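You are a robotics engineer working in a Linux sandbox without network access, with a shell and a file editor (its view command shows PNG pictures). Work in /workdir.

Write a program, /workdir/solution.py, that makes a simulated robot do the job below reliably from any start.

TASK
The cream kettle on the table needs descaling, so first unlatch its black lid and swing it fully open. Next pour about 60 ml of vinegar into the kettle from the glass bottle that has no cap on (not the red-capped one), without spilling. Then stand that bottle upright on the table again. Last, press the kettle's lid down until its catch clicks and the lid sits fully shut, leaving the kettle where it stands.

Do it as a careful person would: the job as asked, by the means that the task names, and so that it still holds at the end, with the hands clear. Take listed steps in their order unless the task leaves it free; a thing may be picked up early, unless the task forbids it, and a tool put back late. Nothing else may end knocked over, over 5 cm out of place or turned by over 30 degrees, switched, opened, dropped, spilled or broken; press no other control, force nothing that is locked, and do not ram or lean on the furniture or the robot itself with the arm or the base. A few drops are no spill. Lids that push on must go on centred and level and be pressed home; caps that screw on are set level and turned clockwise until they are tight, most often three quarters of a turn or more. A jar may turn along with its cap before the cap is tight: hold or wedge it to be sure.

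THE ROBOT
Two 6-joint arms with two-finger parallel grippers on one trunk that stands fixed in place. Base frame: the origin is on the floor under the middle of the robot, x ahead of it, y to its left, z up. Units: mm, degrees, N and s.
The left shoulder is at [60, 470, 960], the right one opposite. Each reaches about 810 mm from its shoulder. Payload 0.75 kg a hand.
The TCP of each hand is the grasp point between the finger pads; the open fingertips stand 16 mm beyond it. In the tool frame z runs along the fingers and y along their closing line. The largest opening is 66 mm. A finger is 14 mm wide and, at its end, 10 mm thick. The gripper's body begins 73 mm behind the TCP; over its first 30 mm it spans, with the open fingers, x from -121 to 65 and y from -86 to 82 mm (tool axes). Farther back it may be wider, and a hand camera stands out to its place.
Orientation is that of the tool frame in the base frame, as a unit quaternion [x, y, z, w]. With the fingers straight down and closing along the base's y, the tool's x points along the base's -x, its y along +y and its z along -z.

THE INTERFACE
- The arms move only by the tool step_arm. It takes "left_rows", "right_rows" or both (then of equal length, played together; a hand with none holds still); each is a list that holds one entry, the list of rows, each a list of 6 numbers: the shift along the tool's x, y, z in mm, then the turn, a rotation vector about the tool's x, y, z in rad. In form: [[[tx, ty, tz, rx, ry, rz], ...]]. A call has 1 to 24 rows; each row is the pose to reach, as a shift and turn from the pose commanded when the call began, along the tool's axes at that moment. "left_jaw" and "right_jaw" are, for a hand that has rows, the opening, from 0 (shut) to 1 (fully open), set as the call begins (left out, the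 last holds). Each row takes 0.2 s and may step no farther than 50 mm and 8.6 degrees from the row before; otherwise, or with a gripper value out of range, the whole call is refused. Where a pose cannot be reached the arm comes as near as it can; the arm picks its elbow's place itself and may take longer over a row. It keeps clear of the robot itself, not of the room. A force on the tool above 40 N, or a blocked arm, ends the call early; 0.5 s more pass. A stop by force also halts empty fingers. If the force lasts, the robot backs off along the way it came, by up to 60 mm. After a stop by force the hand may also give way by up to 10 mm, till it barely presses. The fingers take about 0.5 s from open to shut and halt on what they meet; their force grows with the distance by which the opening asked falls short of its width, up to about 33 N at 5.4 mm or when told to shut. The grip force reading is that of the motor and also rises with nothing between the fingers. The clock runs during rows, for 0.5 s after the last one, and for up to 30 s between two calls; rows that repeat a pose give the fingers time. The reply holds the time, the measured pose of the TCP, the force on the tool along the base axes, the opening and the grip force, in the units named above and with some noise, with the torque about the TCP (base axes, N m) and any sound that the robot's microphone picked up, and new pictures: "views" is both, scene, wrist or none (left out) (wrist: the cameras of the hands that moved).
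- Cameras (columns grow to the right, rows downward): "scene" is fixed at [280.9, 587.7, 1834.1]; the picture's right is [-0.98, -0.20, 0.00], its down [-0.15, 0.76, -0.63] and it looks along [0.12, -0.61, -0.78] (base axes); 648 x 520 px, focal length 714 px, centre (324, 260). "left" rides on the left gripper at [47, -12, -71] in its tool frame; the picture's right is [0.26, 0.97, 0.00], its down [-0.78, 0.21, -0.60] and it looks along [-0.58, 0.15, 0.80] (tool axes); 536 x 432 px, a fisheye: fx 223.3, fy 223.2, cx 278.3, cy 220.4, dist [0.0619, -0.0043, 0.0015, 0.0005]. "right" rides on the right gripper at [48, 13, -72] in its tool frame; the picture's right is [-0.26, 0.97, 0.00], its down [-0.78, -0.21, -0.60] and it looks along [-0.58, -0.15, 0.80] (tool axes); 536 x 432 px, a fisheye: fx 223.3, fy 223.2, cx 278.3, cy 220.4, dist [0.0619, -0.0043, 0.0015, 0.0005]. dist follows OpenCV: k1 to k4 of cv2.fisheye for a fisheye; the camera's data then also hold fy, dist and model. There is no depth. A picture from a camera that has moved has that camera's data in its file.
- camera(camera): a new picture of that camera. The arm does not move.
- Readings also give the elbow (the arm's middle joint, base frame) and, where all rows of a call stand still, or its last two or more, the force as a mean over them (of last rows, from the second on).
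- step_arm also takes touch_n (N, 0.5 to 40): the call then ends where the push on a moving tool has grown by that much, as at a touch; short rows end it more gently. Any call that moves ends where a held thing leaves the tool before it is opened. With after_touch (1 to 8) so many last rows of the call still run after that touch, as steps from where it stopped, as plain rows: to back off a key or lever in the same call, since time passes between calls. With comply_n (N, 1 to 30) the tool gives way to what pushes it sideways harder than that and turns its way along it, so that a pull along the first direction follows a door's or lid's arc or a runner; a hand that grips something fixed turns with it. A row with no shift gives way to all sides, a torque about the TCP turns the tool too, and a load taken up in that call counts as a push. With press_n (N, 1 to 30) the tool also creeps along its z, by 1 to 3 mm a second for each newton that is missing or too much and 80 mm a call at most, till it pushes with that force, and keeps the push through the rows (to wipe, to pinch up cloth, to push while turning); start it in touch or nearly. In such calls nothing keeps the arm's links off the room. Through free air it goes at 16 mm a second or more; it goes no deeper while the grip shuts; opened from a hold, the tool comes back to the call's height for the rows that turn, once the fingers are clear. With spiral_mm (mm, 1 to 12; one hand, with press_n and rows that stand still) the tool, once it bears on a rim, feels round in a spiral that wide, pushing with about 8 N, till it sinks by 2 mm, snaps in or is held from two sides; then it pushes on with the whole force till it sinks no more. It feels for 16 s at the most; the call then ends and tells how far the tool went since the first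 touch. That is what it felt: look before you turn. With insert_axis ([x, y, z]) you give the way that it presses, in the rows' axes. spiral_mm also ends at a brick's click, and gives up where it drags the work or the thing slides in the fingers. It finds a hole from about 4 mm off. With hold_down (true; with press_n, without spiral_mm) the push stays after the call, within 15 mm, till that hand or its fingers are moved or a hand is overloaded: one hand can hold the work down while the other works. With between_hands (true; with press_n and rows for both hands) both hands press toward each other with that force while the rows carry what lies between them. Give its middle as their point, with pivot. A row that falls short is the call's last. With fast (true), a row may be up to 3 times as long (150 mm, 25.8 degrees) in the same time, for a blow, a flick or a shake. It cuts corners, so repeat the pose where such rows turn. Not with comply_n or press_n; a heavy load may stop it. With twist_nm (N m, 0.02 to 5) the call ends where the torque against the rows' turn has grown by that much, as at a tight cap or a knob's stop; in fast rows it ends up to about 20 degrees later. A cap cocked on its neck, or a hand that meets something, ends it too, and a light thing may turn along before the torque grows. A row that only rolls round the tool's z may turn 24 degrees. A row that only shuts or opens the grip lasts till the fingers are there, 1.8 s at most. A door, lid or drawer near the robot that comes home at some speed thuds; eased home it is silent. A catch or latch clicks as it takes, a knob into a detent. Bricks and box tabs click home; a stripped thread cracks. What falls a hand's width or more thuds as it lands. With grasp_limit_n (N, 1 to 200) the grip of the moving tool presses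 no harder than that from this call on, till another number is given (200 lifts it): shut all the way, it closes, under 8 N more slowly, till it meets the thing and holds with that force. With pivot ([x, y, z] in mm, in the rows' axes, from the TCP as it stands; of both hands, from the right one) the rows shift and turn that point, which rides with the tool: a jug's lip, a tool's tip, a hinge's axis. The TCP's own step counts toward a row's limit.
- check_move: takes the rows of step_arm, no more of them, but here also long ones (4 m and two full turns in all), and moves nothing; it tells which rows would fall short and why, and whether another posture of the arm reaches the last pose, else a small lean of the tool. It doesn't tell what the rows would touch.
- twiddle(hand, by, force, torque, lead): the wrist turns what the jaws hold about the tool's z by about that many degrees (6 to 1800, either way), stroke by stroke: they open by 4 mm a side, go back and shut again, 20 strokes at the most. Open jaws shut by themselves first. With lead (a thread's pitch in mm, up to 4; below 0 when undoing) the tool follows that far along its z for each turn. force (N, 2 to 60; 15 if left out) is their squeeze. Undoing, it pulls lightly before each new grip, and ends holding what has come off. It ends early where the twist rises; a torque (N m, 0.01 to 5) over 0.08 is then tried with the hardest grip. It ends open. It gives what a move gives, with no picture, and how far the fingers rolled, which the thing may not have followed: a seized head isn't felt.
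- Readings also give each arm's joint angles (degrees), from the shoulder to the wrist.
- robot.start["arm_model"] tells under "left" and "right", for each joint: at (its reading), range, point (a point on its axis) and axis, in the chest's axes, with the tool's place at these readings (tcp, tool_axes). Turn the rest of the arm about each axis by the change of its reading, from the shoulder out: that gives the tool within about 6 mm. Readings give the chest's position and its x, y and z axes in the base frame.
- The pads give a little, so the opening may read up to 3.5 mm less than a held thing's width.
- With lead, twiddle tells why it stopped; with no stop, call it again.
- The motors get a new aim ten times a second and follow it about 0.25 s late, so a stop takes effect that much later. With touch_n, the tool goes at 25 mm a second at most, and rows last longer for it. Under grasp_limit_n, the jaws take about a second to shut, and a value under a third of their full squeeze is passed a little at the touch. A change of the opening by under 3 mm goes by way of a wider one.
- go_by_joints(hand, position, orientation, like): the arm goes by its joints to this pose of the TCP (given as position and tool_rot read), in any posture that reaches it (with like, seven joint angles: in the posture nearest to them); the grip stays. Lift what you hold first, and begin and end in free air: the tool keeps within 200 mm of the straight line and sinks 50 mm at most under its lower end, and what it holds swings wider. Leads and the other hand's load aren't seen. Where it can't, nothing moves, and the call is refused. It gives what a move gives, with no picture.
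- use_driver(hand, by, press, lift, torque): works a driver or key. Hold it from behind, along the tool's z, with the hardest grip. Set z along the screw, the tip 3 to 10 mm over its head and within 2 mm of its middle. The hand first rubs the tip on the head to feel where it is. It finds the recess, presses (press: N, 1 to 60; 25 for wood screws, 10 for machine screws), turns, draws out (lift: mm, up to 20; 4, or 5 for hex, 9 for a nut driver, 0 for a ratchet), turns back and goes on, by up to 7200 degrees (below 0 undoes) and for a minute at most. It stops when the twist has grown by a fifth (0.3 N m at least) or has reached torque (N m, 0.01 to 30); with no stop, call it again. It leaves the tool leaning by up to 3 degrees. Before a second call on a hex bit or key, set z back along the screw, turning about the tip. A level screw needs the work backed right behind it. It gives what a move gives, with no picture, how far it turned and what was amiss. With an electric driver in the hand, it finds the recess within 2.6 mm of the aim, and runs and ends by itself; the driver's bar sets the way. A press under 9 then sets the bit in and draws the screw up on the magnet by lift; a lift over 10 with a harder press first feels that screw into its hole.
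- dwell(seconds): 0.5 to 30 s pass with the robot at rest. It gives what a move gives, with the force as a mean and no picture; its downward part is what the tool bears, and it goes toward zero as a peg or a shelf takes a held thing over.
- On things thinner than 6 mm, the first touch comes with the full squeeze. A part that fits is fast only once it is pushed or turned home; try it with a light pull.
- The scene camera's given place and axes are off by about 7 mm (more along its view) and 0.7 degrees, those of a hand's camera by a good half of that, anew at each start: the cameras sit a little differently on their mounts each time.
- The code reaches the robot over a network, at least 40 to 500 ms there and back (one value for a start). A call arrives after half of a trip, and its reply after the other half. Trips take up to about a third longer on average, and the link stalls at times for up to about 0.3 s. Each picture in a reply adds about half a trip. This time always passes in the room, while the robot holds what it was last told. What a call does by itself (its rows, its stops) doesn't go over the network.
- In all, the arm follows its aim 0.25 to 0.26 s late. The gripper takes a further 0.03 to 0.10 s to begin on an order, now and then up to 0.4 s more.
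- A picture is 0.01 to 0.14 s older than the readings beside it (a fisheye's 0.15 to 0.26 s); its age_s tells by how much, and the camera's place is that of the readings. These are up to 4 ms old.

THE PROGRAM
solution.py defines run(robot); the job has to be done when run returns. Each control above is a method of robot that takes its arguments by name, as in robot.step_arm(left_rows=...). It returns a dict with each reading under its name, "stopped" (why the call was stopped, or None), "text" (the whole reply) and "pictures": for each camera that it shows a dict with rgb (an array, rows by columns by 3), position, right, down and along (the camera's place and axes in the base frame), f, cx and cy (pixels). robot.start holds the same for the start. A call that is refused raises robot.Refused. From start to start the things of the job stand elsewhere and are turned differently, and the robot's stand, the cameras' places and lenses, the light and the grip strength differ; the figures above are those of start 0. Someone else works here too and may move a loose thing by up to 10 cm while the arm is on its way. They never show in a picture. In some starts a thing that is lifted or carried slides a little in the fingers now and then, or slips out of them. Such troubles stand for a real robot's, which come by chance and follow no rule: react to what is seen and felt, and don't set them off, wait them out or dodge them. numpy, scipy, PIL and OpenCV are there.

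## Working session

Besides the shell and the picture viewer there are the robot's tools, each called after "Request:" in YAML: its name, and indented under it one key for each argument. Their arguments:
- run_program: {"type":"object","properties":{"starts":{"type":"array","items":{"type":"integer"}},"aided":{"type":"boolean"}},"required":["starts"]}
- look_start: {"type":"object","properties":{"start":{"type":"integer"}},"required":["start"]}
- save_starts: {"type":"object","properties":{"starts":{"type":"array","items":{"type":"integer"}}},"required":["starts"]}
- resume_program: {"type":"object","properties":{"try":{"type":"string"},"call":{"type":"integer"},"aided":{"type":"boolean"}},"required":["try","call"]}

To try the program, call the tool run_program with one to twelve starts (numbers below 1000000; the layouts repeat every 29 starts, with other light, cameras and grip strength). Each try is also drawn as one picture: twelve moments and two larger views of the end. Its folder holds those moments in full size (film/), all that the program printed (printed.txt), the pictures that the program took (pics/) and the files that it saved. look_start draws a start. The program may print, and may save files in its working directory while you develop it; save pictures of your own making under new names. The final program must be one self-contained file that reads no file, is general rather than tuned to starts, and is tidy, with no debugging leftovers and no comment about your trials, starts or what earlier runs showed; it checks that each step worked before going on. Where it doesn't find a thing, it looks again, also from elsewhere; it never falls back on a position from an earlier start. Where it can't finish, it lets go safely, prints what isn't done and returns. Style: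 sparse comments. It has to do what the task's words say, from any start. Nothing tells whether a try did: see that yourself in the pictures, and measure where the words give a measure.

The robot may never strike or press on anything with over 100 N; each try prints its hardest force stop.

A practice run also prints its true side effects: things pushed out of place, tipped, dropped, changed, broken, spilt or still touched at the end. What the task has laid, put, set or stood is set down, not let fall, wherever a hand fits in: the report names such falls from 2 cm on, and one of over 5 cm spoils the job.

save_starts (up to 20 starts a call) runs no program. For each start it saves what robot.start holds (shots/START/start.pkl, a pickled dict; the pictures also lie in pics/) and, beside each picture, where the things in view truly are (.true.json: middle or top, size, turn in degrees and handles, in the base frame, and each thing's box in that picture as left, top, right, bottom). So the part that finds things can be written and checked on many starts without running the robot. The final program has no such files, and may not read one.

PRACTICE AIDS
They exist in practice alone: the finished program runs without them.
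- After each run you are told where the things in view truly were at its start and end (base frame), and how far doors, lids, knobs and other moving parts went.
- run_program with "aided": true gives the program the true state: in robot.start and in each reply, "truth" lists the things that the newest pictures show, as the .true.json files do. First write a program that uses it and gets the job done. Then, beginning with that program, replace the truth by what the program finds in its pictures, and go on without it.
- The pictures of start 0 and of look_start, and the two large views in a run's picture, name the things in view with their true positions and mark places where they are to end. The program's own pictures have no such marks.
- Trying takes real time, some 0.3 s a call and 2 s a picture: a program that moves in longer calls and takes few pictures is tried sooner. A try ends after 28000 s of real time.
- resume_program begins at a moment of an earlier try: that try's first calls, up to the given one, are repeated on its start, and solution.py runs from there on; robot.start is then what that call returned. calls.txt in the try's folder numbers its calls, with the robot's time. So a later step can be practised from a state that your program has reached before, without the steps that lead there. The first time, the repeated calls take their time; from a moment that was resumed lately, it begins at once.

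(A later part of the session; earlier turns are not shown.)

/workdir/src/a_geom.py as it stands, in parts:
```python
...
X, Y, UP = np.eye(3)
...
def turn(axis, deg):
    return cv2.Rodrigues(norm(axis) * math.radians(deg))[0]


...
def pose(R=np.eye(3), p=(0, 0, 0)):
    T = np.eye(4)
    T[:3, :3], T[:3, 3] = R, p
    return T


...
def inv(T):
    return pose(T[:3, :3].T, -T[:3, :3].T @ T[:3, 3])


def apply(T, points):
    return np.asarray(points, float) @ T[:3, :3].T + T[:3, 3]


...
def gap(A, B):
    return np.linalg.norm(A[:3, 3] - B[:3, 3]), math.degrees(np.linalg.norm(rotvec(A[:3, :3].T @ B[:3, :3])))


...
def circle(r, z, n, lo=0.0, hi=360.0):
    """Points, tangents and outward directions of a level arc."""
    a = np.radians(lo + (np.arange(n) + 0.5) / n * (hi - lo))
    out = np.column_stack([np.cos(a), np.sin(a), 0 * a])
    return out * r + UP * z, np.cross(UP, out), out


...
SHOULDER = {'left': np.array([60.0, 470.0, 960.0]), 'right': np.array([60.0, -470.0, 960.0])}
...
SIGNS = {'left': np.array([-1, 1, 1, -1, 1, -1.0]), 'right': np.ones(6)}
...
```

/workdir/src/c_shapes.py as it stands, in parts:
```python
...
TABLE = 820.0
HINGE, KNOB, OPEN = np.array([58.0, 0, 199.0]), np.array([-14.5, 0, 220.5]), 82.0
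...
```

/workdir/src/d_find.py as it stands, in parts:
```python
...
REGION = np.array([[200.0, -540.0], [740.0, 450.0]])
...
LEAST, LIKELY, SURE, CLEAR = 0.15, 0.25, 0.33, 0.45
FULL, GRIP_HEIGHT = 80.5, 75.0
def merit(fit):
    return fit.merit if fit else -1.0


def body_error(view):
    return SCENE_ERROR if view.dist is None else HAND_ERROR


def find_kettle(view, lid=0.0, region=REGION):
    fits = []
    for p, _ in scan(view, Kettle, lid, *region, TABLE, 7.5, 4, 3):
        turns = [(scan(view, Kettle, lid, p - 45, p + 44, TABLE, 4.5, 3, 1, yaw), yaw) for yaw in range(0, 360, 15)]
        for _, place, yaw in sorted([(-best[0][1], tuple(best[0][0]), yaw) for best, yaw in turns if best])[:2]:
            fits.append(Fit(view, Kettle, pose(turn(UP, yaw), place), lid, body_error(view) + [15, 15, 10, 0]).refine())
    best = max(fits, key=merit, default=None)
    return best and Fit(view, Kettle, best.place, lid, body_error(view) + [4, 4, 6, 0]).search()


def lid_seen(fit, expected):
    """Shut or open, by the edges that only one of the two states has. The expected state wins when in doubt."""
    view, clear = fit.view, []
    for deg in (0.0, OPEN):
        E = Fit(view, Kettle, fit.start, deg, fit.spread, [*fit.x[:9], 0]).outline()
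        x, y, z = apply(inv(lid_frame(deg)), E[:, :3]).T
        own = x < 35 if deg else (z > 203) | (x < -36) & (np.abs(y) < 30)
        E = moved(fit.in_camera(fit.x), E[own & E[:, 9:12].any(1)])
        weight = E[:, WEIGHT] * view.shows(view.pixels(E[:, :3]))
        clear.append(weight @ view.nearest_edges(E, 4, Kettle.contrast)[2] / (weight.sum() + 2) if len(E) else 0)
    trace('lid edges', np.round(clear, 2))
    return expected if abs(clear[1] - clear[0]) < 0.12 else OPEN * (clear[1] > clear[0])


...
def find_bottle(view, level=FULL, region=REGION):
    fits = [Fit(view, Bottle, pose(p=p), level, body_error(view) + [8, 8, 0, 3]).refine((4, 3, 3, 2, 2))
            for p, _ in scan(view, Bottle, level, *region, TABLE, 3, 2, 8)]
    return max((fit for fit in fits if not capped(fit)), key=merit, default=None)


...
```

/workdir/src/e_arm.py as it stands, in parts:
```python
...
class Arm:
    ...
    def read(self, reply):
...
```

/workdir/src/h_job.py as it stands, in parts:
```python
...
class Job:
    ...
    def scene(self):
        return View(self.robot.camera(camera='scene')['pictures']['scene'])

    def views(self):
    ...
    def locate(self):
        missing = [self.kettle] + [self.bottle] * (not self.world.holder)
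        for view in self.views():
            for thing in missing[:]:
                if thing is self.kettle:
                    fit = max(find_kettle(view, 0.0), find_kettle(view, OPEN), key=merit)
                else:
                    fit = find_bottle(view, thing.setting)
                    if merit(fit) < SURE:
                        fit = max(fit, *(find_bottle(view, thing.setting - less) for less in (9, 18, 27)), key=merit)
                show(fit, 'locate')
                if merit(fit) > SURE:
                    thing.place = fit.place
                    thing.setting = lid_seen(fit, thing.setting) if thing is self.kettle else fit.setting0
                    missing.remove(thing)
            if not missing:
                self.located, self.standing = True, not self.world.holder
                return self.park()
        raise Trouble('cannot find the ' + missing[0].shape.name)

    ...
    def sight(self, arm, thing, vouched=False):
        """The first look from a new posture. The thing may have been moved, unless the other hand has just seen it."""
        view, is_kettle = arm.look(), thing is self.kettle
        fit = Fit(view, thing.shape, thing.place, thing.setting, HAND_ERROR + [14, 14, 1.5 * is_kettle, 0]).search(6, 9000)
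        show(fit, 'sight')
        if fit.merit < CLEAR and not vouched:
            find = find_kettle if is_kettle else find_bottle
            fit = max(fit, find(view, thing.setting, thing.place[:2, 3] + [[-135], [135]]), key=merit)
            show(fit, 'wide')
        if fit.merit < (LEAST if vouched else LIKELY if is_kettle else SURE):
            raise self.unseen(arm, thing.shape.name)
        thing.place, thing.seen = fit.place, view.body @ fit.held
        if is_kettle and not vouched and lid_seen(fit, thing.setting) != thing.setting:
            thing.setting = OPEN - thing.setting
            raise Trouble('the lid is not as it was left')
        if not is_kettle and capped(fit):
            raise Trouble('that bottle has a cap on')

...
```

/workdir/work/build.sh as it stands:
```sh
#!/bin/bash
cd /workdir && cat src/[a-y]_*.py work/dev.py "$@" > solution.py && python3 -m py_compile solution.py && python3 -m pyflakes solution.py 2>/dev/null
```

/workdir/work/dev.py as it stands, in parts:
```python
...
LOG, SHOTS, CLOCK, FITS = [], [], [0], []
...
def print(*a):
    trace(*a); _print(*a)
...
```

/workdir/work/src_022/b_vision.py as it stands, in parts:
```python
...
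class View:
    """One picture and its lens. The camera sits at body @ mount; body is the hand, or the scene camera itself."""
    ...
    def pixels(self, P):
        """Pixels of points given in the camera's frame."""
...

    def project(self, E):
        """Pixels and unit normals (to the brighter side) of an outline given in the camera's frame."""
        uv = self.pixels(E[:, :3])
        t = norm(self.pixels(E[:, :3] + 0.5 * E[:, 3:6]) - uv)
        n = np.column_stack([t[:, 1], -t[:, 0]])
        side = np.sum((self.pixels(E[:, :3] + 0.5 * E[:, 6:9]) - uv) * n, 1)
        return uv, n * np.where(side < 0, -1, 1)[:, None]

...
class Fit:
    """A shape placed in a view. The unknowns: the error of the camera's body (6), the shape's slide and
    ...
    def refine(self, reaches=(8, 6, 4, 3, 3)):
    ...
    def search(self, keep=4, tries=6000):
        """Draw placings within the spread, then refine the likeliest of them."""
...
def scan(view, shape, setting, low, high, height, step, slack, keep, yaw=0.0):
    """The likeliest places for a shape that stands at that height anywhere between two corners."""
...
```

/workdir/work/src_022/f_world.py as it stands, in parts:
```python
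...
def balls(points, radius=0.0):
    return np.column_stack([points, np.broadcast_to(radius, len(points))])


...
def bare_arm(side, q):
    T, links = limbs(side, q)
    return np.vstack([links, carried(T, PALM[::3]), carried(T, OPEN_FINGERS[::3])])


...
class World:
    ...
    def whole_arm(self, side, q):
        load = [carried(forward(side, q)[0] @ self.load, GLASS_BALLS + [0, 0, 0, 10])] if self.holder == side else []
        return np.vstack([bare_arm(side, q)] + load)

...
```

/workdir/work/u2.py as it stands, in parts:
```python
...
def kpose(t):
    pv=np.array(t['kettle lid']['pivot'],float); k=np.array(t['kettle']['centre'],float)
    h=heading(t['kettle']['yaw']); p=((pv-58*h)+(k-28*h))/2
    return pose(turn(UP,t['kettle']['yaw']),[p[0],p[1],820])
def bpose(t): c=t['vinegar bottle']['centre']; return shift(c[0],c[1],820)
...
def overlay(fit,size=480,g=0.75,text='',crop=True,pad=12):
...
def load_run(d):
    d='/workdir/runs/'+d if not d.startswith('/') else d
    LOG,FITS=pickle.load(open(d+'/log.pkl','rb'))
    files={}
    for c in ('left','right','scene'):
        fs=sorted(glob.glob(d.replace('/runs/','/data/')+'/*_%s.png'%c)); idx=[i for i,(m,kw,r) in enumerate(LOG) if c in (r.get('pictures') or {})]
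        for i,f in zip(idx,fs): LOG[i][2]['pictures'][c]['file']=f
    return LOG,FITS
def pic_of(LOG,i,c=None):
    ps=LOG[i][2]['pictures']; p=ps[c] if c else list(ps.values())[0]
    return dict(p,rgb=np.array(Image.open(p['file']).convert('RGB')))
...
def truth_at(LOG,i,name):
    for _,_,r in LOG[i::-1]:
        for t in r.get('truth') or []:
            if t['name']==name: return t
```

```bash
cd /workdir/work && cat > t_l3.py <<'EOF'
import pickle,numpy as np
np.set_printoptions(suppress=True,linewidth=200,precision=2)
R=pickle.load(open('l2.pkl','rb'))
def rule(a,exp):
    shut,raised=a[:,0]
    if a[1,1]<6: return exp
    return int(raised>(max(0.25,shut-0.12) if exp else max(0.42,shut+0.12)))
n=[0,0,0,0]
for d,c,tag,fish,now,s0,m,m2,a,b in R:
    if m<0.33 and tag=='locate': continue
    k=int(now>40); fits={int(s0>40):(m,a),1-int(s0>40):(m2,b)}
    best=max(fits.values(),key=lambda f:f[0])[1]
    for exp in (0,1):
        use=best if tag=='locate' or fits[exp][0]<0.45 else fits[exp][1]
        ok=rule(use,exp)==k
        n[2*(exp!=k)+ok]+=1
        if not ok and (exp==k or tag!='locate'): print('FALSE FLIP' if exp==k else 'miss',d,c,tag,'truth',now,'m',[round(fits[i][0],2) for i in (0,1)],use[:,0],use[:,1])
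print(n)
EOF
python t_l3.py | cut -c1-220
```

```text
[0, 533, 19, 514]
```

```bash
cd /workdir && cp -r src work/src_031 && python - <<'EOF'
import re
p='src/d_find.py'; s=open(p).read()
s=s.replace('''def find_kettle(view, lid=0.0, region=REGION):
    fits = []
''','''def find_kettle(view, lid, region=REGION):
    fits = []
''')
s=s.replace('''    """Shut or open, by the edges that only one of the two states has. The expected state wins when in doubt."""
''','''    """Shut or open, by the edges that only one of the two states has. The expected state wins when in doubt,
    and when the place of the open lid is out of view."""
''')
s=s.replace('''    trace('lid edges', np.round(clear, 2))
    return expected if abs(clear[1] - clear[0]) < 0.12 else OPEN * (clear[1] > clear[0])
''','''    trace('lid edges', np.round(clear, 2), weight.sum())
    bar = max(0.25, clear[0] - 0.12) if expected else max(0.42, clear[0] + 0.12)
    return expected if weight.sum() < 6 else OPEN * (clear[1] > bar)
''')
open(p,'w').write(s)
p='src/h_job.py'; s=open(p).read()
s=s.replace('''        return View(self.robot.camera(camera='scene')['pictures']['scene'])
''','''        """The fixed camera's picture, less what the arms hide."""
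        view = View(self.robot.camera(camera='scene')['pictures']['scene'])
        for side, arm in self.arms.items():
            view.hide(self.world.whole_arm(side, arm.q))
        return view
''')
s=s.replace('''            find = find_kettle if is_kettle else find_bottle
            fit = max(fit, find(view, thing.setting, thing.place[:2, 3] + [[-135], [135]]), key=merit)
''','''            find, settings = (find_kettle, (0.0, OPEN)) if is_kettle else (find_bottle, [thing.setting])
            fit = max(fit, *(find(view, setting, thing.place[:2, 3] + [[-135], [135]]) for setting in settings), key=merit)
''')
open(p,'w').write(s)
p='src/b_vision.py'; s=open(p).read()
s=s.replace('''    def project(self, E):
''','''    def hide(self, balls):
        P = apply(inv(self.body @ self.mount), balls[:, :3])
        for (u, v), radius in zip(self.pixels(P), self.f[0] * np.maximum(balls[:, 3], 15) / np.maximum(P[:, 2], 100)):
            cv2.circle(self.usable, (int(u), int(v)), int(radius), 0, -1)

    def project(self, E):
''')
open(p,'w').write(s)
EOF
cat > work/t_m1.py <<'EOF'
from u2 import *
from multiprocessing import Pool
cv2.setNumThreads(1)
def trace(*a,**k): pass
def qof(r,side): return np.delete(r[side+'_joint angles'],2)*SIGNS[side]
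def masked(pic,qs):
    v=View(pic)
    for side in SHOULDER: v.hide(bare_arm(side,qs[side]))
    return v
def one(job):
    d,c=job; LOG,FITS=load_run(d); pic=pic_of(LOG,c,'scene'); qs={}
    for side in SHOULDER:
        qs[side]=next(qof(r,side) for _,_,r in LOG[c::-1] if side+'_joint angles' in r)
    t={n:truth_at(LOG,c,n) for n in ('kettle','kettle lid','vinegar bottle')}
    lid=OPEN*(t['kettle lid']['now']>40); K=kpose(t); out=[]
    v=masked(pic,qs); f=find_kettle(v,lid); b=find_bottle(v,FULL)
    old=[F for F in FITS if F['call']==c and F['tag']=='locate']
    print(os.path.basename(d),c,'kettle old %.2f new %.2f'%(old[0]['merit'],merit(f)),np.round(gap(f.place,K),1),'bottle old %.2f new %.2f'%(old[-1]['merit'],merit(b)),round(gap(b.place,bpose(t))[0],1),flush=True)
    v.rgb=v.rgb*(0.55+0.45*v.usable[...,None])+(1-v.usable[...,None])*np.array([70,0,0])
    return overlay(f,536,crop=False,text='%s %d %.2f'%(os.path.basename(d),c,f.merit))[:430]
if __name__=='__main__':
    jobs=[]
    for d in sorted(glob.glob('/workdir/runs/02[4-9]_*')+glob.glob('/workdir/runs/03*_*')):
        try: LOG,FITS=load_run(d)
        except Exception: continue
        seen=set()
        for F in FITS:
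            if F['tag']=='locate' and F['shape']=='Kettle' and not F['fisheye'] and F['merit']<0.45 and truth_at(LOG,F['call'],'kettle'):
                key=truth_at(LOG,F['call'],'kettle lid')['now']>40
                if key not in seen: seen.add(key); jobs.append((d,F['call']))
    print(len(jobs))
    with Pool() as p: ims=p.map(one,jobs)
    ims=ims[-12:]; ims+=[ims[0]*0]*(-len(ims)%4)
    cv2.imwrite('v4.jpg',np.vstack([np.hstack(ims[i:i+4]) for i in range(0,len(ims),4)]),[1,90])
EOF
cd work && export OMP_NUM_THREADS=1 OPENBLAS_NUM_THREADS=1 && time python t_m1.py
```

```text
14
024_start16 45 kettle old 0.19 new 0.47 [17.9  0.4] bottle old 0.60 new 0.60 16.3
024_start23 137 kettle old 0.38 new 0.20 [102.4  49.6] bottle old 0.71 new 0.71 23.8
024_start23 47 kettle old 0.45 new 0.45 [28.2  1.2] bottle old 0.71 new 0.71 23.8
025_start23 98 kettle old 0.36 new 0.20 [96.8 53.7] bottle old 0.71 new 0.71 23.8
028_start52 1 kettle old 0.19 new 0.50 [11.3  1.8] bottle old 0.77 new 0.77 10.4
028_start56 1 kettle old 0.34 new 0.39 [11.2  1. ] bottle old 0.61 new 0.61 16.3
028_start56 48 kettle old 0.31 new 0.40 [3.6 0.9] bottle old 0.61 new 0.61 16.2
028_start52 53 kettle old 0.14 new 0.13 [405.5  91.9] bottle old 0.77 new 0.77 10.5
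029_start34 1 kettle old 0.22 new 0.57 [5.2 0.4] bottle old 0.71 new 0.71 15.9
030_start123 44 kettle old 0.39 new 0.18 [165.4 124. ] bottle old 0.51 new 0.51 17.1
031_start151 47 kettle old 0.41 new 0.51 [5.8 1.3] bottle old 0.76 new 0.76 10.0
029_start34 63 kettle old 0.22 new 0.57 [17.5  0.3] bottle old 0.71 new 0.71 15.9
031_start153 1 kettle old 0.25 new 0.51 [28.4  0. ] bottle old 0.65 new 0.65 36.6
031_start153 59 kettle old 0.25 new 0.18 [158.8  63.8] bottle old 0.64 new 0.64 37.3
real	1m50.032s
user	2m45.790s
sys	0m3.772s
```

View /workdir/work/v4.jpg

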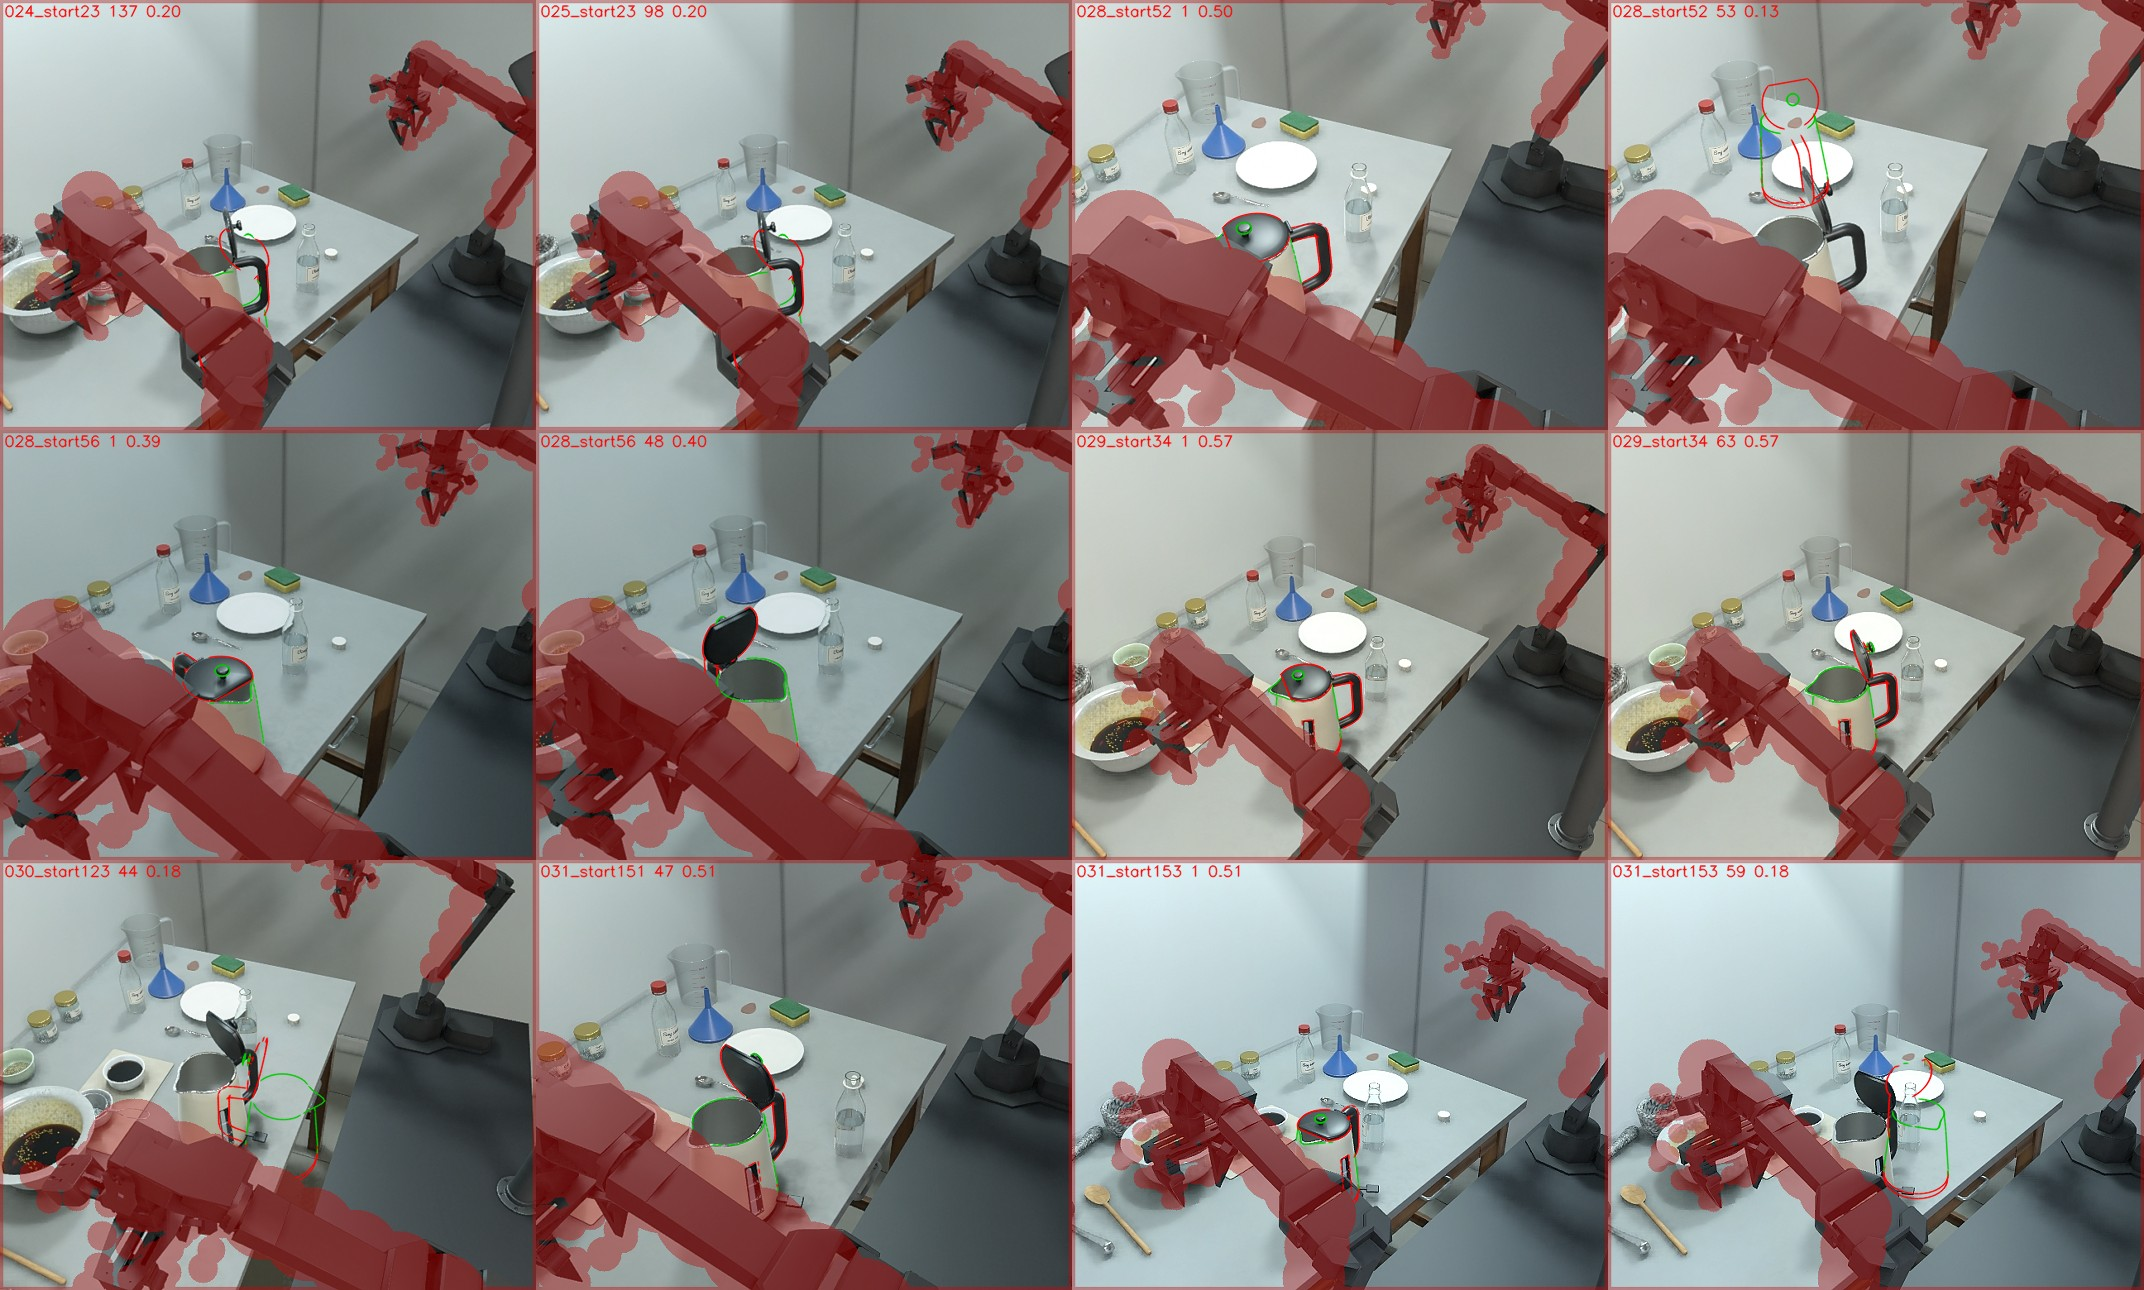

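```bash
cd /workdir && python - <<'EOF'
p='src/d_find.py'; s=open(p).read()
a=s.index('def find_kettle'); b=s.index('def lid_seen')
s=s[:a]+'''def find_kettle(view, region=REGION):
    """With its lid shut or open. The shut outline, being nearly round, serves to find the likely places."""
    fits = []
    for p, _ in scan(view, Kettle, 0.0, *region, TABLE, 7.5, 4, 4):
        for lid in (0.0, OPEN):
            turns = [(scan(view, Kettle, lid, p - 45, p + 44, TABLE, 4.5, 3, 1, yaw), yaw) for yaw in range(0, 360, 15)]
            for _, place, yaw in sorted([(-best[0][1], tuple(best[0][0]), yaw) for best, yaw in turns if best])[:2]:
                fits.append(Fit(view, Kettle, pose(turn(UP, yaw), place), lid, body_error(view) + [15, 15, 10, 0]).refine())
    best = max(fits, key=merit, default=None)
    return best and Fit(view, Kettle, best.place, best.setting0, body_error(view) + [4, 4, 6, 0]).search()


'''+s[b:]
open(p,'w').write(s)
p='src/h_job.py'; s=open(p).read()
s=s.replace("fit = max(find_kettle(view, 0.0), find_kettle(view, OPEN), key=merit)","fit = find_kettle(view)")
s=s.replace('''            find, settings = (find_kettle, (0.0, OPEN)) if is_kettle else (find_bottle, [thing.setting])
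            fit = max(fit, *(find(view, setting, thing.place[:2, 3] + [[-135], [135]]) for setting in settings), key=merit)
''','''            around = thing.place[:2, 3] + [[-135], [135]]
            fit = max(fit, find_kettle(view, around) if is_kettle else find_bottle(view, thing.setting, around), key=merit)
''')
open(p,'w').write(s)
p='work/t_m1.py'; s=open(p).read()
s=s.replace("f=find_kettle(v,lid); b=find_bottle(v,FULL)","t0=time.time(); f=find_kettle(v); t1=time.time()-t0")
s=s.replace("'bottle old %.2f new %.2f'%(old[-1]['merit'],merit(b)),round(gap(b.place,bpose(t))[0],1)","'lid',lid,f.setting0,lid_seen(f,lid),'%.1fs'%t1")
s=s.replace("F['merit']<0.45 and","(F['merit']<0.45 or truth_at(LOG,F['call'],'kettle lid')['now']>40) and")
s=s.replace("and not F['fisheye'] and","and not F['fisheye'] and truth_at(LOG,F['call'],'kettle lid') and")
open(p,'w').write(s)
EOF
cd work && export OMP_NUM_THREADS=1 OPENBLAS_NUM_THREADS=1 && time python t_m1.py
```

```text
46
    lid edges [0.2  0.44] 43.5
024_start24 44 kettle old 0.62 new 0.62 [19.6  0.9] lid 82.0 0.0 82.0 23.2s
    lid edges [0.09 0.87] 25.0
024_start16 45 kettle old 0.19 new 0.47 [17.3  0.4] lid 82.0 82.0 82.0 24.2s
    lid edges [0.22 0.75] 38.0
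024_start25 40 kettle old 0.60 new 0.60 [20.3  0.4] lid 82.0 82.0 82.0 21.1s
    lid edges [0.28 0.84] 38.0
024_start20 46 kettle old 0.56 new 0.58 [5.3 1. ] lid 82.0 82.0 82.0 21.6s
    lid edges [0.2  0.78] 38.0
024_start21 40 kettle old 0.62 new 0.61 [3.6 0.4] lid 82.0 82.0 82.0 20.6s
    lid edges [0.   0.73] 43.5
024_start26 45 kettle old 0.64 new 0.64 [11.   0.9] lid 82.0 0.0 82.0 22.6s
    lid edges [0.02 0.87] 27.0
024_start22 48 kettle old 0.60 new 0.60 [14.4  2.4] lid 82.0 82.0 82.0 23.2s
    lid edges [0.01 0.88] 26.0
024_start27 76 kettle old 0.50 new 0.55 [16.  1.] lid 82.0 82.0 82.0 23.4s
    lid edges [0.65 0.19] 61.0
024_start23 47 kettle old 0.45 new 0.45 [28.2  1.2] lid 0.0 0.0 0.0 24.3s
    lid edges [0.22 0.83] 43.0
024_start28 44 kettle old 0.65 new 0.65 [12.8  0.3] lid 82.0 82.0 82.0 24.7s
    lid edges [0.28 0.84] 70.0
024_start23 137 kettle old 0.38 new 0.56 [22.   0.4] lid 82.0 82.0 82.0 22.3s
    lid edges [0.11 0.71] 30.0
025_start10 51 kettle old 0.62 new 0.62 [14.2  0.9] lid 82.0 82.0 82.0 22.3s
    lid edges [0.  0.9] 28.0
025_start15 93 kettle old 0.65 new 0.65 [15.7  0.7] lid 82.0 82.0 82.0 21.9s
    lid edges [0.09 0.74] 28.0
028_start39 48 kettle old 0.66 new 0.66 [8.9 1. ] lid 82.0 82.0 82.0 21.7s
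    lid edges [0.28 0.81] 61.0
025_start23 98 kettle old 0.36 new 0.51 [19.9  0.5] lid 82.0 82.0 82.0 23.6s
    lid edges [0.  0.9] 28.0
028_start44 49 kettle old 0.61 new 0.61 [6.  0.4] lid 82.0 82.0 82.0 23.6s
    lid edges [0.25 0.47] 42.0
025_start24 43 kettle old 0.58 new 0.58 [12.9  0.4] lid 82.0 0.0 82.0 23.8s
    lid edges [0.51 0.11] 39.0
028_start52 1 kettle old 0.19 new 0.50 [11.3  1.8] lid 0.0 0.0 0.0 23.8s
    lid edges [0.23 0.76] 38.0
025_start25 41 kettle old 0.61 new 0.61 [20.   0.2] lid 82.0 82.0 82.0 21.9s
    lid edges [0.01 0.78] 32.0
028_start52 53 kettle old 0.14 new 0.47 [11.3  0.3] lid 82.0 82.0 82.0 21.6s
    lid edges [0.   0.75] 43.5
025_start26 44 kettle old 0.64 new 0.64 [9.6 1.4] lid 82.0 0.0 82.0 23.3s
    lid edges [0.62 0.05] 27.0
028_start56 1 kettle old 0.34 new 0.39 [10.5  1. ] lid 0.0 0.0 0.0 22.6s
    lid edges [0.   0.86] 26.0
028_start56 48 kettle old 0.31 new 0.40 [3.8 0.9] lid 82.0 82.0 82.0 21.3s
    lid edges [0.03 0.87] 26.0
025_start27 46 kettle old 0.49 new 0.54 [15.7  1. ] lid 82.0 82.0 82.0 21.8s
    lid edges [0.02 0.8 ] 31.0
029_start30 56 kettle old 0.59 new 0.59 [9.5 0.2] lid 82.0 82.0 82.0 22.3s
    lid edges [0.35 0.82] 38.0
030_start119 47 kettle old 0.69 new 0.69 [11.9  0.6] lid 82.0 82.0 82.0 22.3s
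    lid edges [0.32 0.71] 38.0
029_start31 56 kettle old 0.56 new 0.56 [15.9  0.1] lid 82.0 82.0 82.0 22.6s
    lid edges [0.43 0.81] 38.0
030_start121 47 kettle old 0.66 new 0.66 [7.5 0.2] lid 82.0 82.0 82.0 22.5s
    lid edges [0.2 0.8] 38.0
029_start33 55 kettle old 0.66 new 0.66 [10.1  0.1] lid 82.0 82.0 82.0 22.9s
    lid edges [0.05 0.82] 29.0
030_start122 47 kettle old 0.59 new 0.59 [12.1  3.4] lid 82.0 82.0 82.0 22.8s
    lid edges [0.54 0.03] 32.0
029_start34 1 kettle old 0.22 new 0.57 [5.2 0.4] lid 0.0 0.0 0.0 22.6s
    lid edges [0.   0.85] 27.0
030_start123 44 kettle old 0.39 new 0.53 [6.  0.8] lid 82.0 82.0 82.0 22.9s
    lid edges [0.13 0.84] 32.0
029_start34 63 kettle old 0.22 new 0.57 [17.7  0.3] lid 82.0 82.0 82.0 22.2s
    lid edges [0.02 0.89] 31.0
030_start124 55 kettle old 0.57 new 0.57 [5.5 0.4] lid 82.0 82.0 82.0 22.3s
    lid edges [0.   0.87] 25.0
030_start116 49 kettle old 0.57 new 0.57 [29.   1.3] lid 82.0 82.0 82.0 22.2s
    lid edges [0.04 0.69] 53.0
030_start125 49 kettle old 0.64 new 0.64 [11.2  0.3] lid 82.0 82.0 82.0 23.5s
    lid edges [0.33 0.78] 38.0
030_start127 47 kettle old 0.57 new 0.57 [5.  0.6] lid 82.0 82.0 82.0 23.2s
    lid edges [0.06 0.89] 30.0
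031_start138 48 kettle old 0.47 new 0.47 [11.2  2. ] lid 82.0 82.0 82.0 23.4s
    lid edges [0.   0.78] 26.0
031_start128 48 kettle old 0.67 new 0.68 [0.6 0.5] lid 82.0 82.0 82.0 22.3s
    lid edges [0.   0.87] 24.0
031_start151 47 kettle old 0.41 new 0.51 [4.3 1.3] lid 82.0 82.0 82.0 21.9s
    lid edges [0.07 0.88] 29.0
031_start129 48 kettle old 0.58 new 0.58 [3.3 1.6] lid 82.0 82.0 82.0 21.2s
    lid edges [0.63 0.15] 26.0
031_start153 1 kettle old 0.25 new 0.51 [28.4  0. ] lid 0.0 0.0 0.0 21.6s
    lid edges [0.09 0.88] 25.0
031_start132 48 kettle old 0.65 new 0.65 [16.7  0.2] lid 82.0 82.0 82.0 21.5s
    lid edges [0.22 0.88] 25.0
031_start153 59 kettle old 0.25 new 0.53 [28.   0.2] lid 82.0 82.0 82.0 21.9s
    lid edges [0.36 0.39] 38.0
031_start134 46 kettle old 0.58 new 0.58 [2.1 0.2] lid 82.0 0.0 82.0 20.5s
    lid edges [0.05 0.73] 31.0
031_start136 47 kettle old 0.56 new 0.56 [3. 0.] lid 82.0 82.0 82.0 19.3s
real	9m6.090s
user	15m2.086s
sys	0m8.430s
```

```bash
cd /workdir && python - <<'EOF'
p='src/d_find.py'; s=open(p).read()
s=s.replace('''body_error(view) + [15, 15, 10, 0]).refine())
    best''','''body_error(view) + [15, 15, 10, 0]).refine())
        if any(fit.merit > CLEAR for fit in fits):
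            break
    best''')
open(p,'w').write(s)
EOF
work/build.sh; sed -n 1,45p src/d_find.py
```

```text
# ---- Finding the things anywhere on the table ----

REGION = np.array([[200.0, -540.0], [740.0, 450.0]])
SCENE_ERROR, HAND_ERROR = [5, 5, 9, 0.5, 0.5, 0.5], [8, 8, 8, 3, 3, 3]
LEAST, LIKELY, SURE, CLEAR = 0.15, 0.25, 0.33, 0.45
FULL, GRIP_HEIGHT = 80.5, 75.0


def merit(fit):
    return fit.merit if fit else -1.0


def body_error(view):
    return SCENE_ERROR if view.dist is None else HAND_ERROR


def find_kettle(view, region=REGION):
    """With its lid shut or open. The shut outline, being nearly round, serves to find the likely places."""
    fits = []
    for p, _ in scan(view, Kettle, 0.0, *region, TABLE, 7.5, 4, 4):
        for lid in (0.0, OPEN):
            turns = [(scan(view, Kettle, lid, p - 45, p + 44, TABLE, 4.5, 3, 1, yaw), yaw) for yaw in range(0, 360, 15)]
            for _, place, yaw in sorted([(-best[0][1], tuple(best[0][0]), yaw) for best, yaw in turns if best])[:2]:
                fits.append(Fit(view, Kettle, pose(turn(UP, yaw), place), lid, body_error(view) + [15, 15, 10, 0]).refine())
        if any(fit.merit > CLEAR for fit in fits):
            break
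    best = max(fits, key=merit, default=None)
    return best and Fit(view, Kettle, best.place, best.setting0, body_error(view) + [4, 4, 6, 0]).search()


def lid_seen(fit, expected):
    """Shut or open, by the edges that only one of the two states has. The expected state wins when in doubt,
    and when the place of the open lid is out of view."""
    view, clear = fit.view, []
    for deg in (0.0, OPEN):
        E = Fit(view, Kettle, fit.start, deg, fit.spread, [*fit.x[:9], 0]).outline()
        x, y, z = apply(inv(lid_frame(deg)), E[:, :3]).T
        own = x < 35 if deg else (z > 203) | (x < -36) & (np.abs(y) < 30)
        E = moved(fit.in_camera(fit.x), E[own & E[:, 9:12].any(1)])
        weight = E[:, WEIGHT] * view.shows(view.pixels(E[:, :3]))
        clear.append(weight @ view.nearest_edges(E, 4, Kettle.contrast)[2] / (weight.sum() + 2) if len(E) else 0)
    trace('lid edges', np.round(clear, 2), weight.sum())
    bar = max(0.25, clear[0] - 0.12) if expected else max(0.42, clear[0] + 0.12)
```

Request:
run_program:
  starts: [153,130,131,133,135,137,139,140,141]
  aided: true

```text
start 153: the program ran to its end; ended at 781 s after 232 calls; force stops 0; side effects: none; picture: runs/032_start153/film.png
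truly, at the start (base frame, mm): kettle lid middle [425.0, 63.0, 1019.0], turned to -0.0 degrees (shut 0.0, open 82.0); vinegar bottle middle [469.0, -165.0, 911.0], turned 117.0 degrees; kettle middle [429.0, 35.0, 918.0], turned -82.0 degrees; work table top [680.0, 100.0, 820.0], turned -90.0 degrees; lid middle [400.0, -400.0, 828.0], turned -90.0 degrees
truly, at the end (base frame, mm): kettle lid middle [425.0, 63.0, 1019.0], turned to -0.0 degrees (shut 0.0, open 82.0); vinegar bottle middle [472.0, -165.0, 911.0], turned 115.0 degrees; kettle middle [429.0, 35.0, 918.0], turned -82.0 degrees; work table top [680.0, 100.0, 820.0], turned -90.0 degrees; lid middle [400.0, -400.0, 828.0], turned -90.0 degrees
truly, parts that move: kettle lid turns from 0 (shut) to 82 (open) degrees: -0 at the start, -0 to 82 on the way, -0 at the end; left table drawer slides from 0 (shut) to 320 (open) mm: 0 at the start, 0 to 0 on the way, 0 at the end; kettle switch turns from 0 (shut) to 14 (open) degrees: -0 at the start, -0 to -0 on the way, 0 at the end; right table drawer slides from 0 (shut) to 320 (open) mm: 0 at the start, 0 to 0 on the way, 0 at the end
Done; poured about 55 ml.

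start 130: the program ran to its end; ended at 532 s after 208 calls; force stops 0; side effects: none; picture: runs/032_start130/film.png
truly, at the start (base frame, mm): kettle lid middle [427.0, 118.0, 1019.0], turned to -0.0 degrees (shut 0.0, open 82.0); vinegar bottle middle [387.0, -215.0, 911.0], turned 174.0 degrees; kettle middle [430.0, 146.0, 918.0], turned 84.0 degrees; lid middle [400.0, -400.0, 828.0], turned -90.0 degrees
truly, at the end (base frame, mm): kettle lid middle [426.0, 119.0, 1019.0], turned to -0.0 degrees (shut 0.0, open 82.0); vinegar bottle middle [386.0, -214.0, 911.0], turned 173.0 degrees; kettle middle [430.0, 147.0, 918.0], turned 81.0 degrees; lid middle [400.0, -400.0, 828.0], turned -90.0 degrees
truly, parts that move: kettle lid turns from 0 (shut) to 82 (open) degrees: -0 at the start, -0 to 82 on the way, -0 at the end; kettle switch turns from 0 (shut) to 14 (open) degrees: -0 at the start, -0 to -0 on the way, 0 at the end; right table drawer slides from 0 (shut) to 320 (open) mm: 0 at the start, 0 to 0 on the way, 0 at the end; left table drawer slides from 0 (shut) to 320 (open) mm: 0 at the start, 0 to 0 on the way, 0 at the end
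Done; poured about 56 ml.

start 131: the program ran to its end; ended at 661 s after 252 calls; force stops 0; side effects: none; picture: runs/032_start131/film.png
truly, at the start (base frame, mm): kettle lid middle [476.0, 104.0, 1019.0], turned to -0.0 degrees (shut 0.0, open 82.0); vinegar bottle middle [558.0, -151.0, 911.0], turned 161.0 degrees; kettle middle [484.0, 77.0, 918.0], turned -71.0 degrees; work table top [780.0, 100.0, 820.0], turned -90.0 degrees; lid middle [500.0, -400.0, 828.0], turned -90.0 degrees
truly, at the end (base frame, mm): kettle lid middle [475.0, 102.0, 1019.0], turned to -0.0 degrees (shut 0.0, open 82.0); vinegar bottle middle [559.0, -150.0, 911.0], turned 161.0 degrees; kettle middle [483.0, 75.0, 918.0], turned -72.0 degrees; work table top [780.0, 100.0, 820.0], turned -90.0 degrees; lid middle [500.0, -400.0, 828.0], turned -90.0 degrees
truly, parts that move: kettle lid turns from 0 (shut) to 82 (open) degrees: -0 at the start, -0 to 82 on the way, -0 at the end; left table drawer slides from 0 (shut) to 320 (open) mm: 0 at the start, 0 to 0 on the way, 0 at the end; kettle switch turns from 0 (shut) to 14 (open) degrees: -0 at the start, -0 to -0 on the way, 0 at the end
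Done; poured about 58 ml.

start 133: the program ran to its end; ended at 728 s after 284 calls; force stops 0; side effects: none; picture: runs/032_start133/film.png
truly, at the start (base frame, mm): kettle lid middle [475.0, 114.0, 1019.0], turned to -0.0 degrees (shut 0.0, open 82.0); vinegar bottle middle [517.0, -204.0, 911.0], turned -75.0 degrees; kettle middle [491.0, 138.0, 918.0], turned 58.0 degrees; lid middle [450.0, -350.0, 828.0], turned -90.0 degrees
truly, at the end (base frame, mm): kettle lid middle [478.0, 121.0, 1019.0], turned to -0.0 degrees (shut 0.0, open 82.0); vinegar bottle middle [519.0, -202.0, 911.0], turned -75.0 degrees; kettle middle [491.0, 145.0, 918.0], turned 63.0 degrees; lid middle [450.0, -350.0, 828.0], turned -90.0 degrees
truly, parts that move: kettle lid turns from 0 (shut) to 82 (open) degrees: -0 at the start, -0 to 82 on the way, -0 at the end; kettle switch turns from 0 (shut) to 14 (open) degrees: -0 at the start, -0 to -0 on the way, 0 at the end; right table drawer slides from 0 (shut) to 320 (open) mm: 0 at the start, 0 to 0 on the way, 0 at the end
Done; poured about 66 ml.

start 135: the program ran to its end; ended at 626 s after 234 calls; force stops 0; side effects: none; picture: runs/032_start135/film.png
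truly, at the start (base frame, mm): kettle lid middle [474.0, 77.0, 1019.0], turned to -0.0 degrees (shut 0.0, open 82.0); vinegar bottle middle [464.0, -225.0, 911.0], turned 112.0 degrees; kettle middle [481.0, 105.0, 918.0], turned 77.0 degrees; lid middle [500.0, -400.0, 828.0], turned -90.0 degrees
truly, at the end (base frame, mm): kettle lid middle [475.0, 77.0, 1019.0], turned to -0.0 degrees (shut 0.0, open 82.0); vinegar bottle middle [466.0, -224.0, 911.0], turned 109.0 degrees; kettle middle [481.0, 104.0, 918.0], turned 77.0 degrees; work table top [780.0, 100.0, 820.0], turned -90.0 degrees; lid middle [500.0, -400.0, 828.0], turned -90.0 degrees
truly, parts that move: kettle lid turns from 0 (shut) to 82 (open) degrees: -0 at the start, -0 to 82 on the way, -0 at the end; kettle switch turns from 0 (shut) to 14 (open) degrees: -0 at the start, -0 to -0 on the way, 0 at the end; right table drawer slides from 0 (shut) to 320 (open) mm: 0 at the start, 0 to 0 on the way, 0 at the end
Done; poured about 62 ml.

start 137: the program ran to its end; ended at 635 s after 225 calls; force stops 0; side effects: none; picture: runs/032_start137/film.png
truly, at the start (base frame, mm): kettle lid middle [292.0, 63.0, 1019.0], turned to -0.0 degrees (shut 0.0, open 82.0); vinegar bottle middle [393.0, -166.0, 911.0], turned -24.0 degrees; kettle middle [299.0, 91.0, 918.0], turned 77.0 degrees; work table top [630.0, 150.0, 820.0], turned -90.0 degrees; lid middle [350.0, -350.0, 828.0], turned -90.0 degrees
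truly, at the end (base frame, mm): kettle lid middle [292.0, 64.0, 1019.0], turned to -0.0 degrees (shut 0.0, open 82.0); vinegar bottle middle [395.0, -165.0, 911.0], turned -35.0 degrees; kettle middle [299.0, 91.0, 918.0], turned 76.0 degrees; work table top [630.0, 150.0, 820.0], turned -90.0 degrees; lid middle [350.0, -350.0, 828.0], turned -90.0 degrees
truly, parts that move: kettle lid turns from 0 (shut) to 82 (open) degrees: -0 at the start, -0 to 82 on the way, -0 at the end; kettle switch turns from 0 (shut) to 14 (open) degrees: -0 at the start, -0 to -0 on the way, 0 at the end; right table drawer slides from 0 (shut) to 320 (open) mm: 0 at the start, 0 to 0 on the way, 0 at the end; left table drawer slides from 0 (shut) to 320 (open) mm: 0 at the start, 0 to 0 on the way, 0 at the end
Done; poured about 64 ml.

start 139: the program ran to its end; ended at 1585 s after 551 calls; force stops 0; side effects: none; picture: runs/032_start139/film.png
truly, at the start (base frame, mm): kettle lid middle [438.0, 121.0, 1019.0], turned to -0.0 degrees (shut 0.0, open 82.0); vinegar bottle middle [366.0, -150.0, 911.0], turned -83.0 degrees; kettle middle [419.0, 101.0, 918.0], turned -132.0 degrees; lid middle [400.0, -300.0, 828.0], turned -90.0 degrees; kettle switch middle [331.0, 148.0, 842.0], turned to -0.0 degrees (shut 0.0, open 14.0)
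truly, at the end (base frame, mm): kettle lid middle [447.0, 119.0, 1019.0], turned to -0.0 degrees (shut 0.0, open 82.0); vinegar bottle middle [368.0, -150.0, 911.0], turned -88.0 degrees; kettle middle [425.0, 101.0, 918.0], turned -139.0 degrees; lid middle [400.0, -300.0, 828.0], turned -90.0 degrees; kettle switch middle [344.0, 158.0, 842.0], turned to 0.0 degrees (shut 0.0, open 14.0)
truly, parts that move: kettle lid turns from 0 (shut) to 82 (open) degrees: -0 at the start, -0 to 82 on the way, -0 at the end; kettle switch turns from 0 (shut) to 14 (open) degrees: -0 at the start, -0 to -0 on the way, 0 at the end; right table drawer slides from 0 (shut) to 320 (open) mm: 0 at the start, 0 to 0 on the way, 0 at the end
Done; poured about 55 ml.

start 140: the program ran to its end; ended at 611 s after 202 calls; force stops 0; side effects: none; picture: runs/032_start140/film.png
truly, at the start (base frame, mm): kettle lid middle [382.0, 170.0, 1019.0], turned to -0.0 degrees (shut 0.0, open 82.0); vinegar bottle middle [416.0, -185.0, 911.0], turned 102.0 degrees; kettle middle [408.0, 159.0, 918.0], turned -23.0 degrees; work table top [680.0, 200.0, 820.0], turned -90.0 degrees; lid middle [400.0, -300.0, 828.0], turned -90.0 degrees; kettle switch middle [392.0, 60.0, 842.0], turned to -0.0 degrees (shut 0.0, open 14.0)
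truly, at the end (base frame, mm): kettle lid middle [382.0, 167.0, 1019.0], turned to -0.0 degrees (shut 0.0, open 82.0); vinegar bottle middle [418.0, -185.0, 911.0], turned 112.0 degrees; kettle middle [409.0, 159.0, 918.0], turned -15.0 degrees; work table top [680.0, 200.0, 820.0], turned -90.0 degrees; lid middle [400.0, -300.0, 828.0], turned -90.0 degrees
truly, parts that move: kettle lid turns from 0 (shut) to 82 (open) degrees: -0 at the start, -0 to 82 on the way, -0 at the end; kettle switch turns from 0 (shut) to 14 (open) degrees: -0 at the start, -0 to -0 on the way, 0 at the end; left table drawer slides from 0 (shut) to 320 (open) mm: 0 at the start, 0 to 0 on the way, 0 at the end; right table drawer slides from 0 (shut) to 320 (open) mm: 0 at the start, 0 to 0 on the way, 0 at the end
Done; poured about 58 ml.

start 141: the program ran to its end; ended at 576 s after 205 calls; force stops 0; side effects: none; picture: runs/032_start141/film.png
truly, at the start (base frame, mm): kettle lid middle [370.0, 63.0, 1019.0], turned to -0.0 degrees (shut 0.0, open 82.0); vinegar bottle middle [447.0, -85.0, 911.0], turned -35.0 degrees; kettle middle [397.0, 70.0, 918.0], turned 15.0 degrees; work table top [680.0, 200.0, 820.0], turned -90.0 degrees; lid middle [400.0, -300.0, 828.0], turned -90.0 degrees
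truly, at the end (base frame, mm): kettle lid middle [371.0, 62.0, 1019.0], turned to -0.0 degrees (shut 0.0, open 82.0); vinegar bottle middle [448.0, -83.0, 911.0], turned -35.0 degrees; kettle middle [398.0, 69.0, 918.0], turned 15.0 degrees; work table top [680.0, 200.0, 820.0], turned -90.0 degrees; lid middle [400.0, -300.0, 828.0], turned -90.0 degrees
truly, parts that move: kettle lid turns from 0 (shut) to 82 (open) degrees: -0 at the start, -0 to 82 on the way, -0 at the end; kettle switch turns from 0 (shut) to 14 (open) degrees: -0 at the start, -0 to -0 on the way, 0 at the end; right table drawer slides from 0 (shut) to 320 (open) mm: 0 at the start, 0 to 0 on the way, 0 at the end
Done; poured about 59 ml.
```

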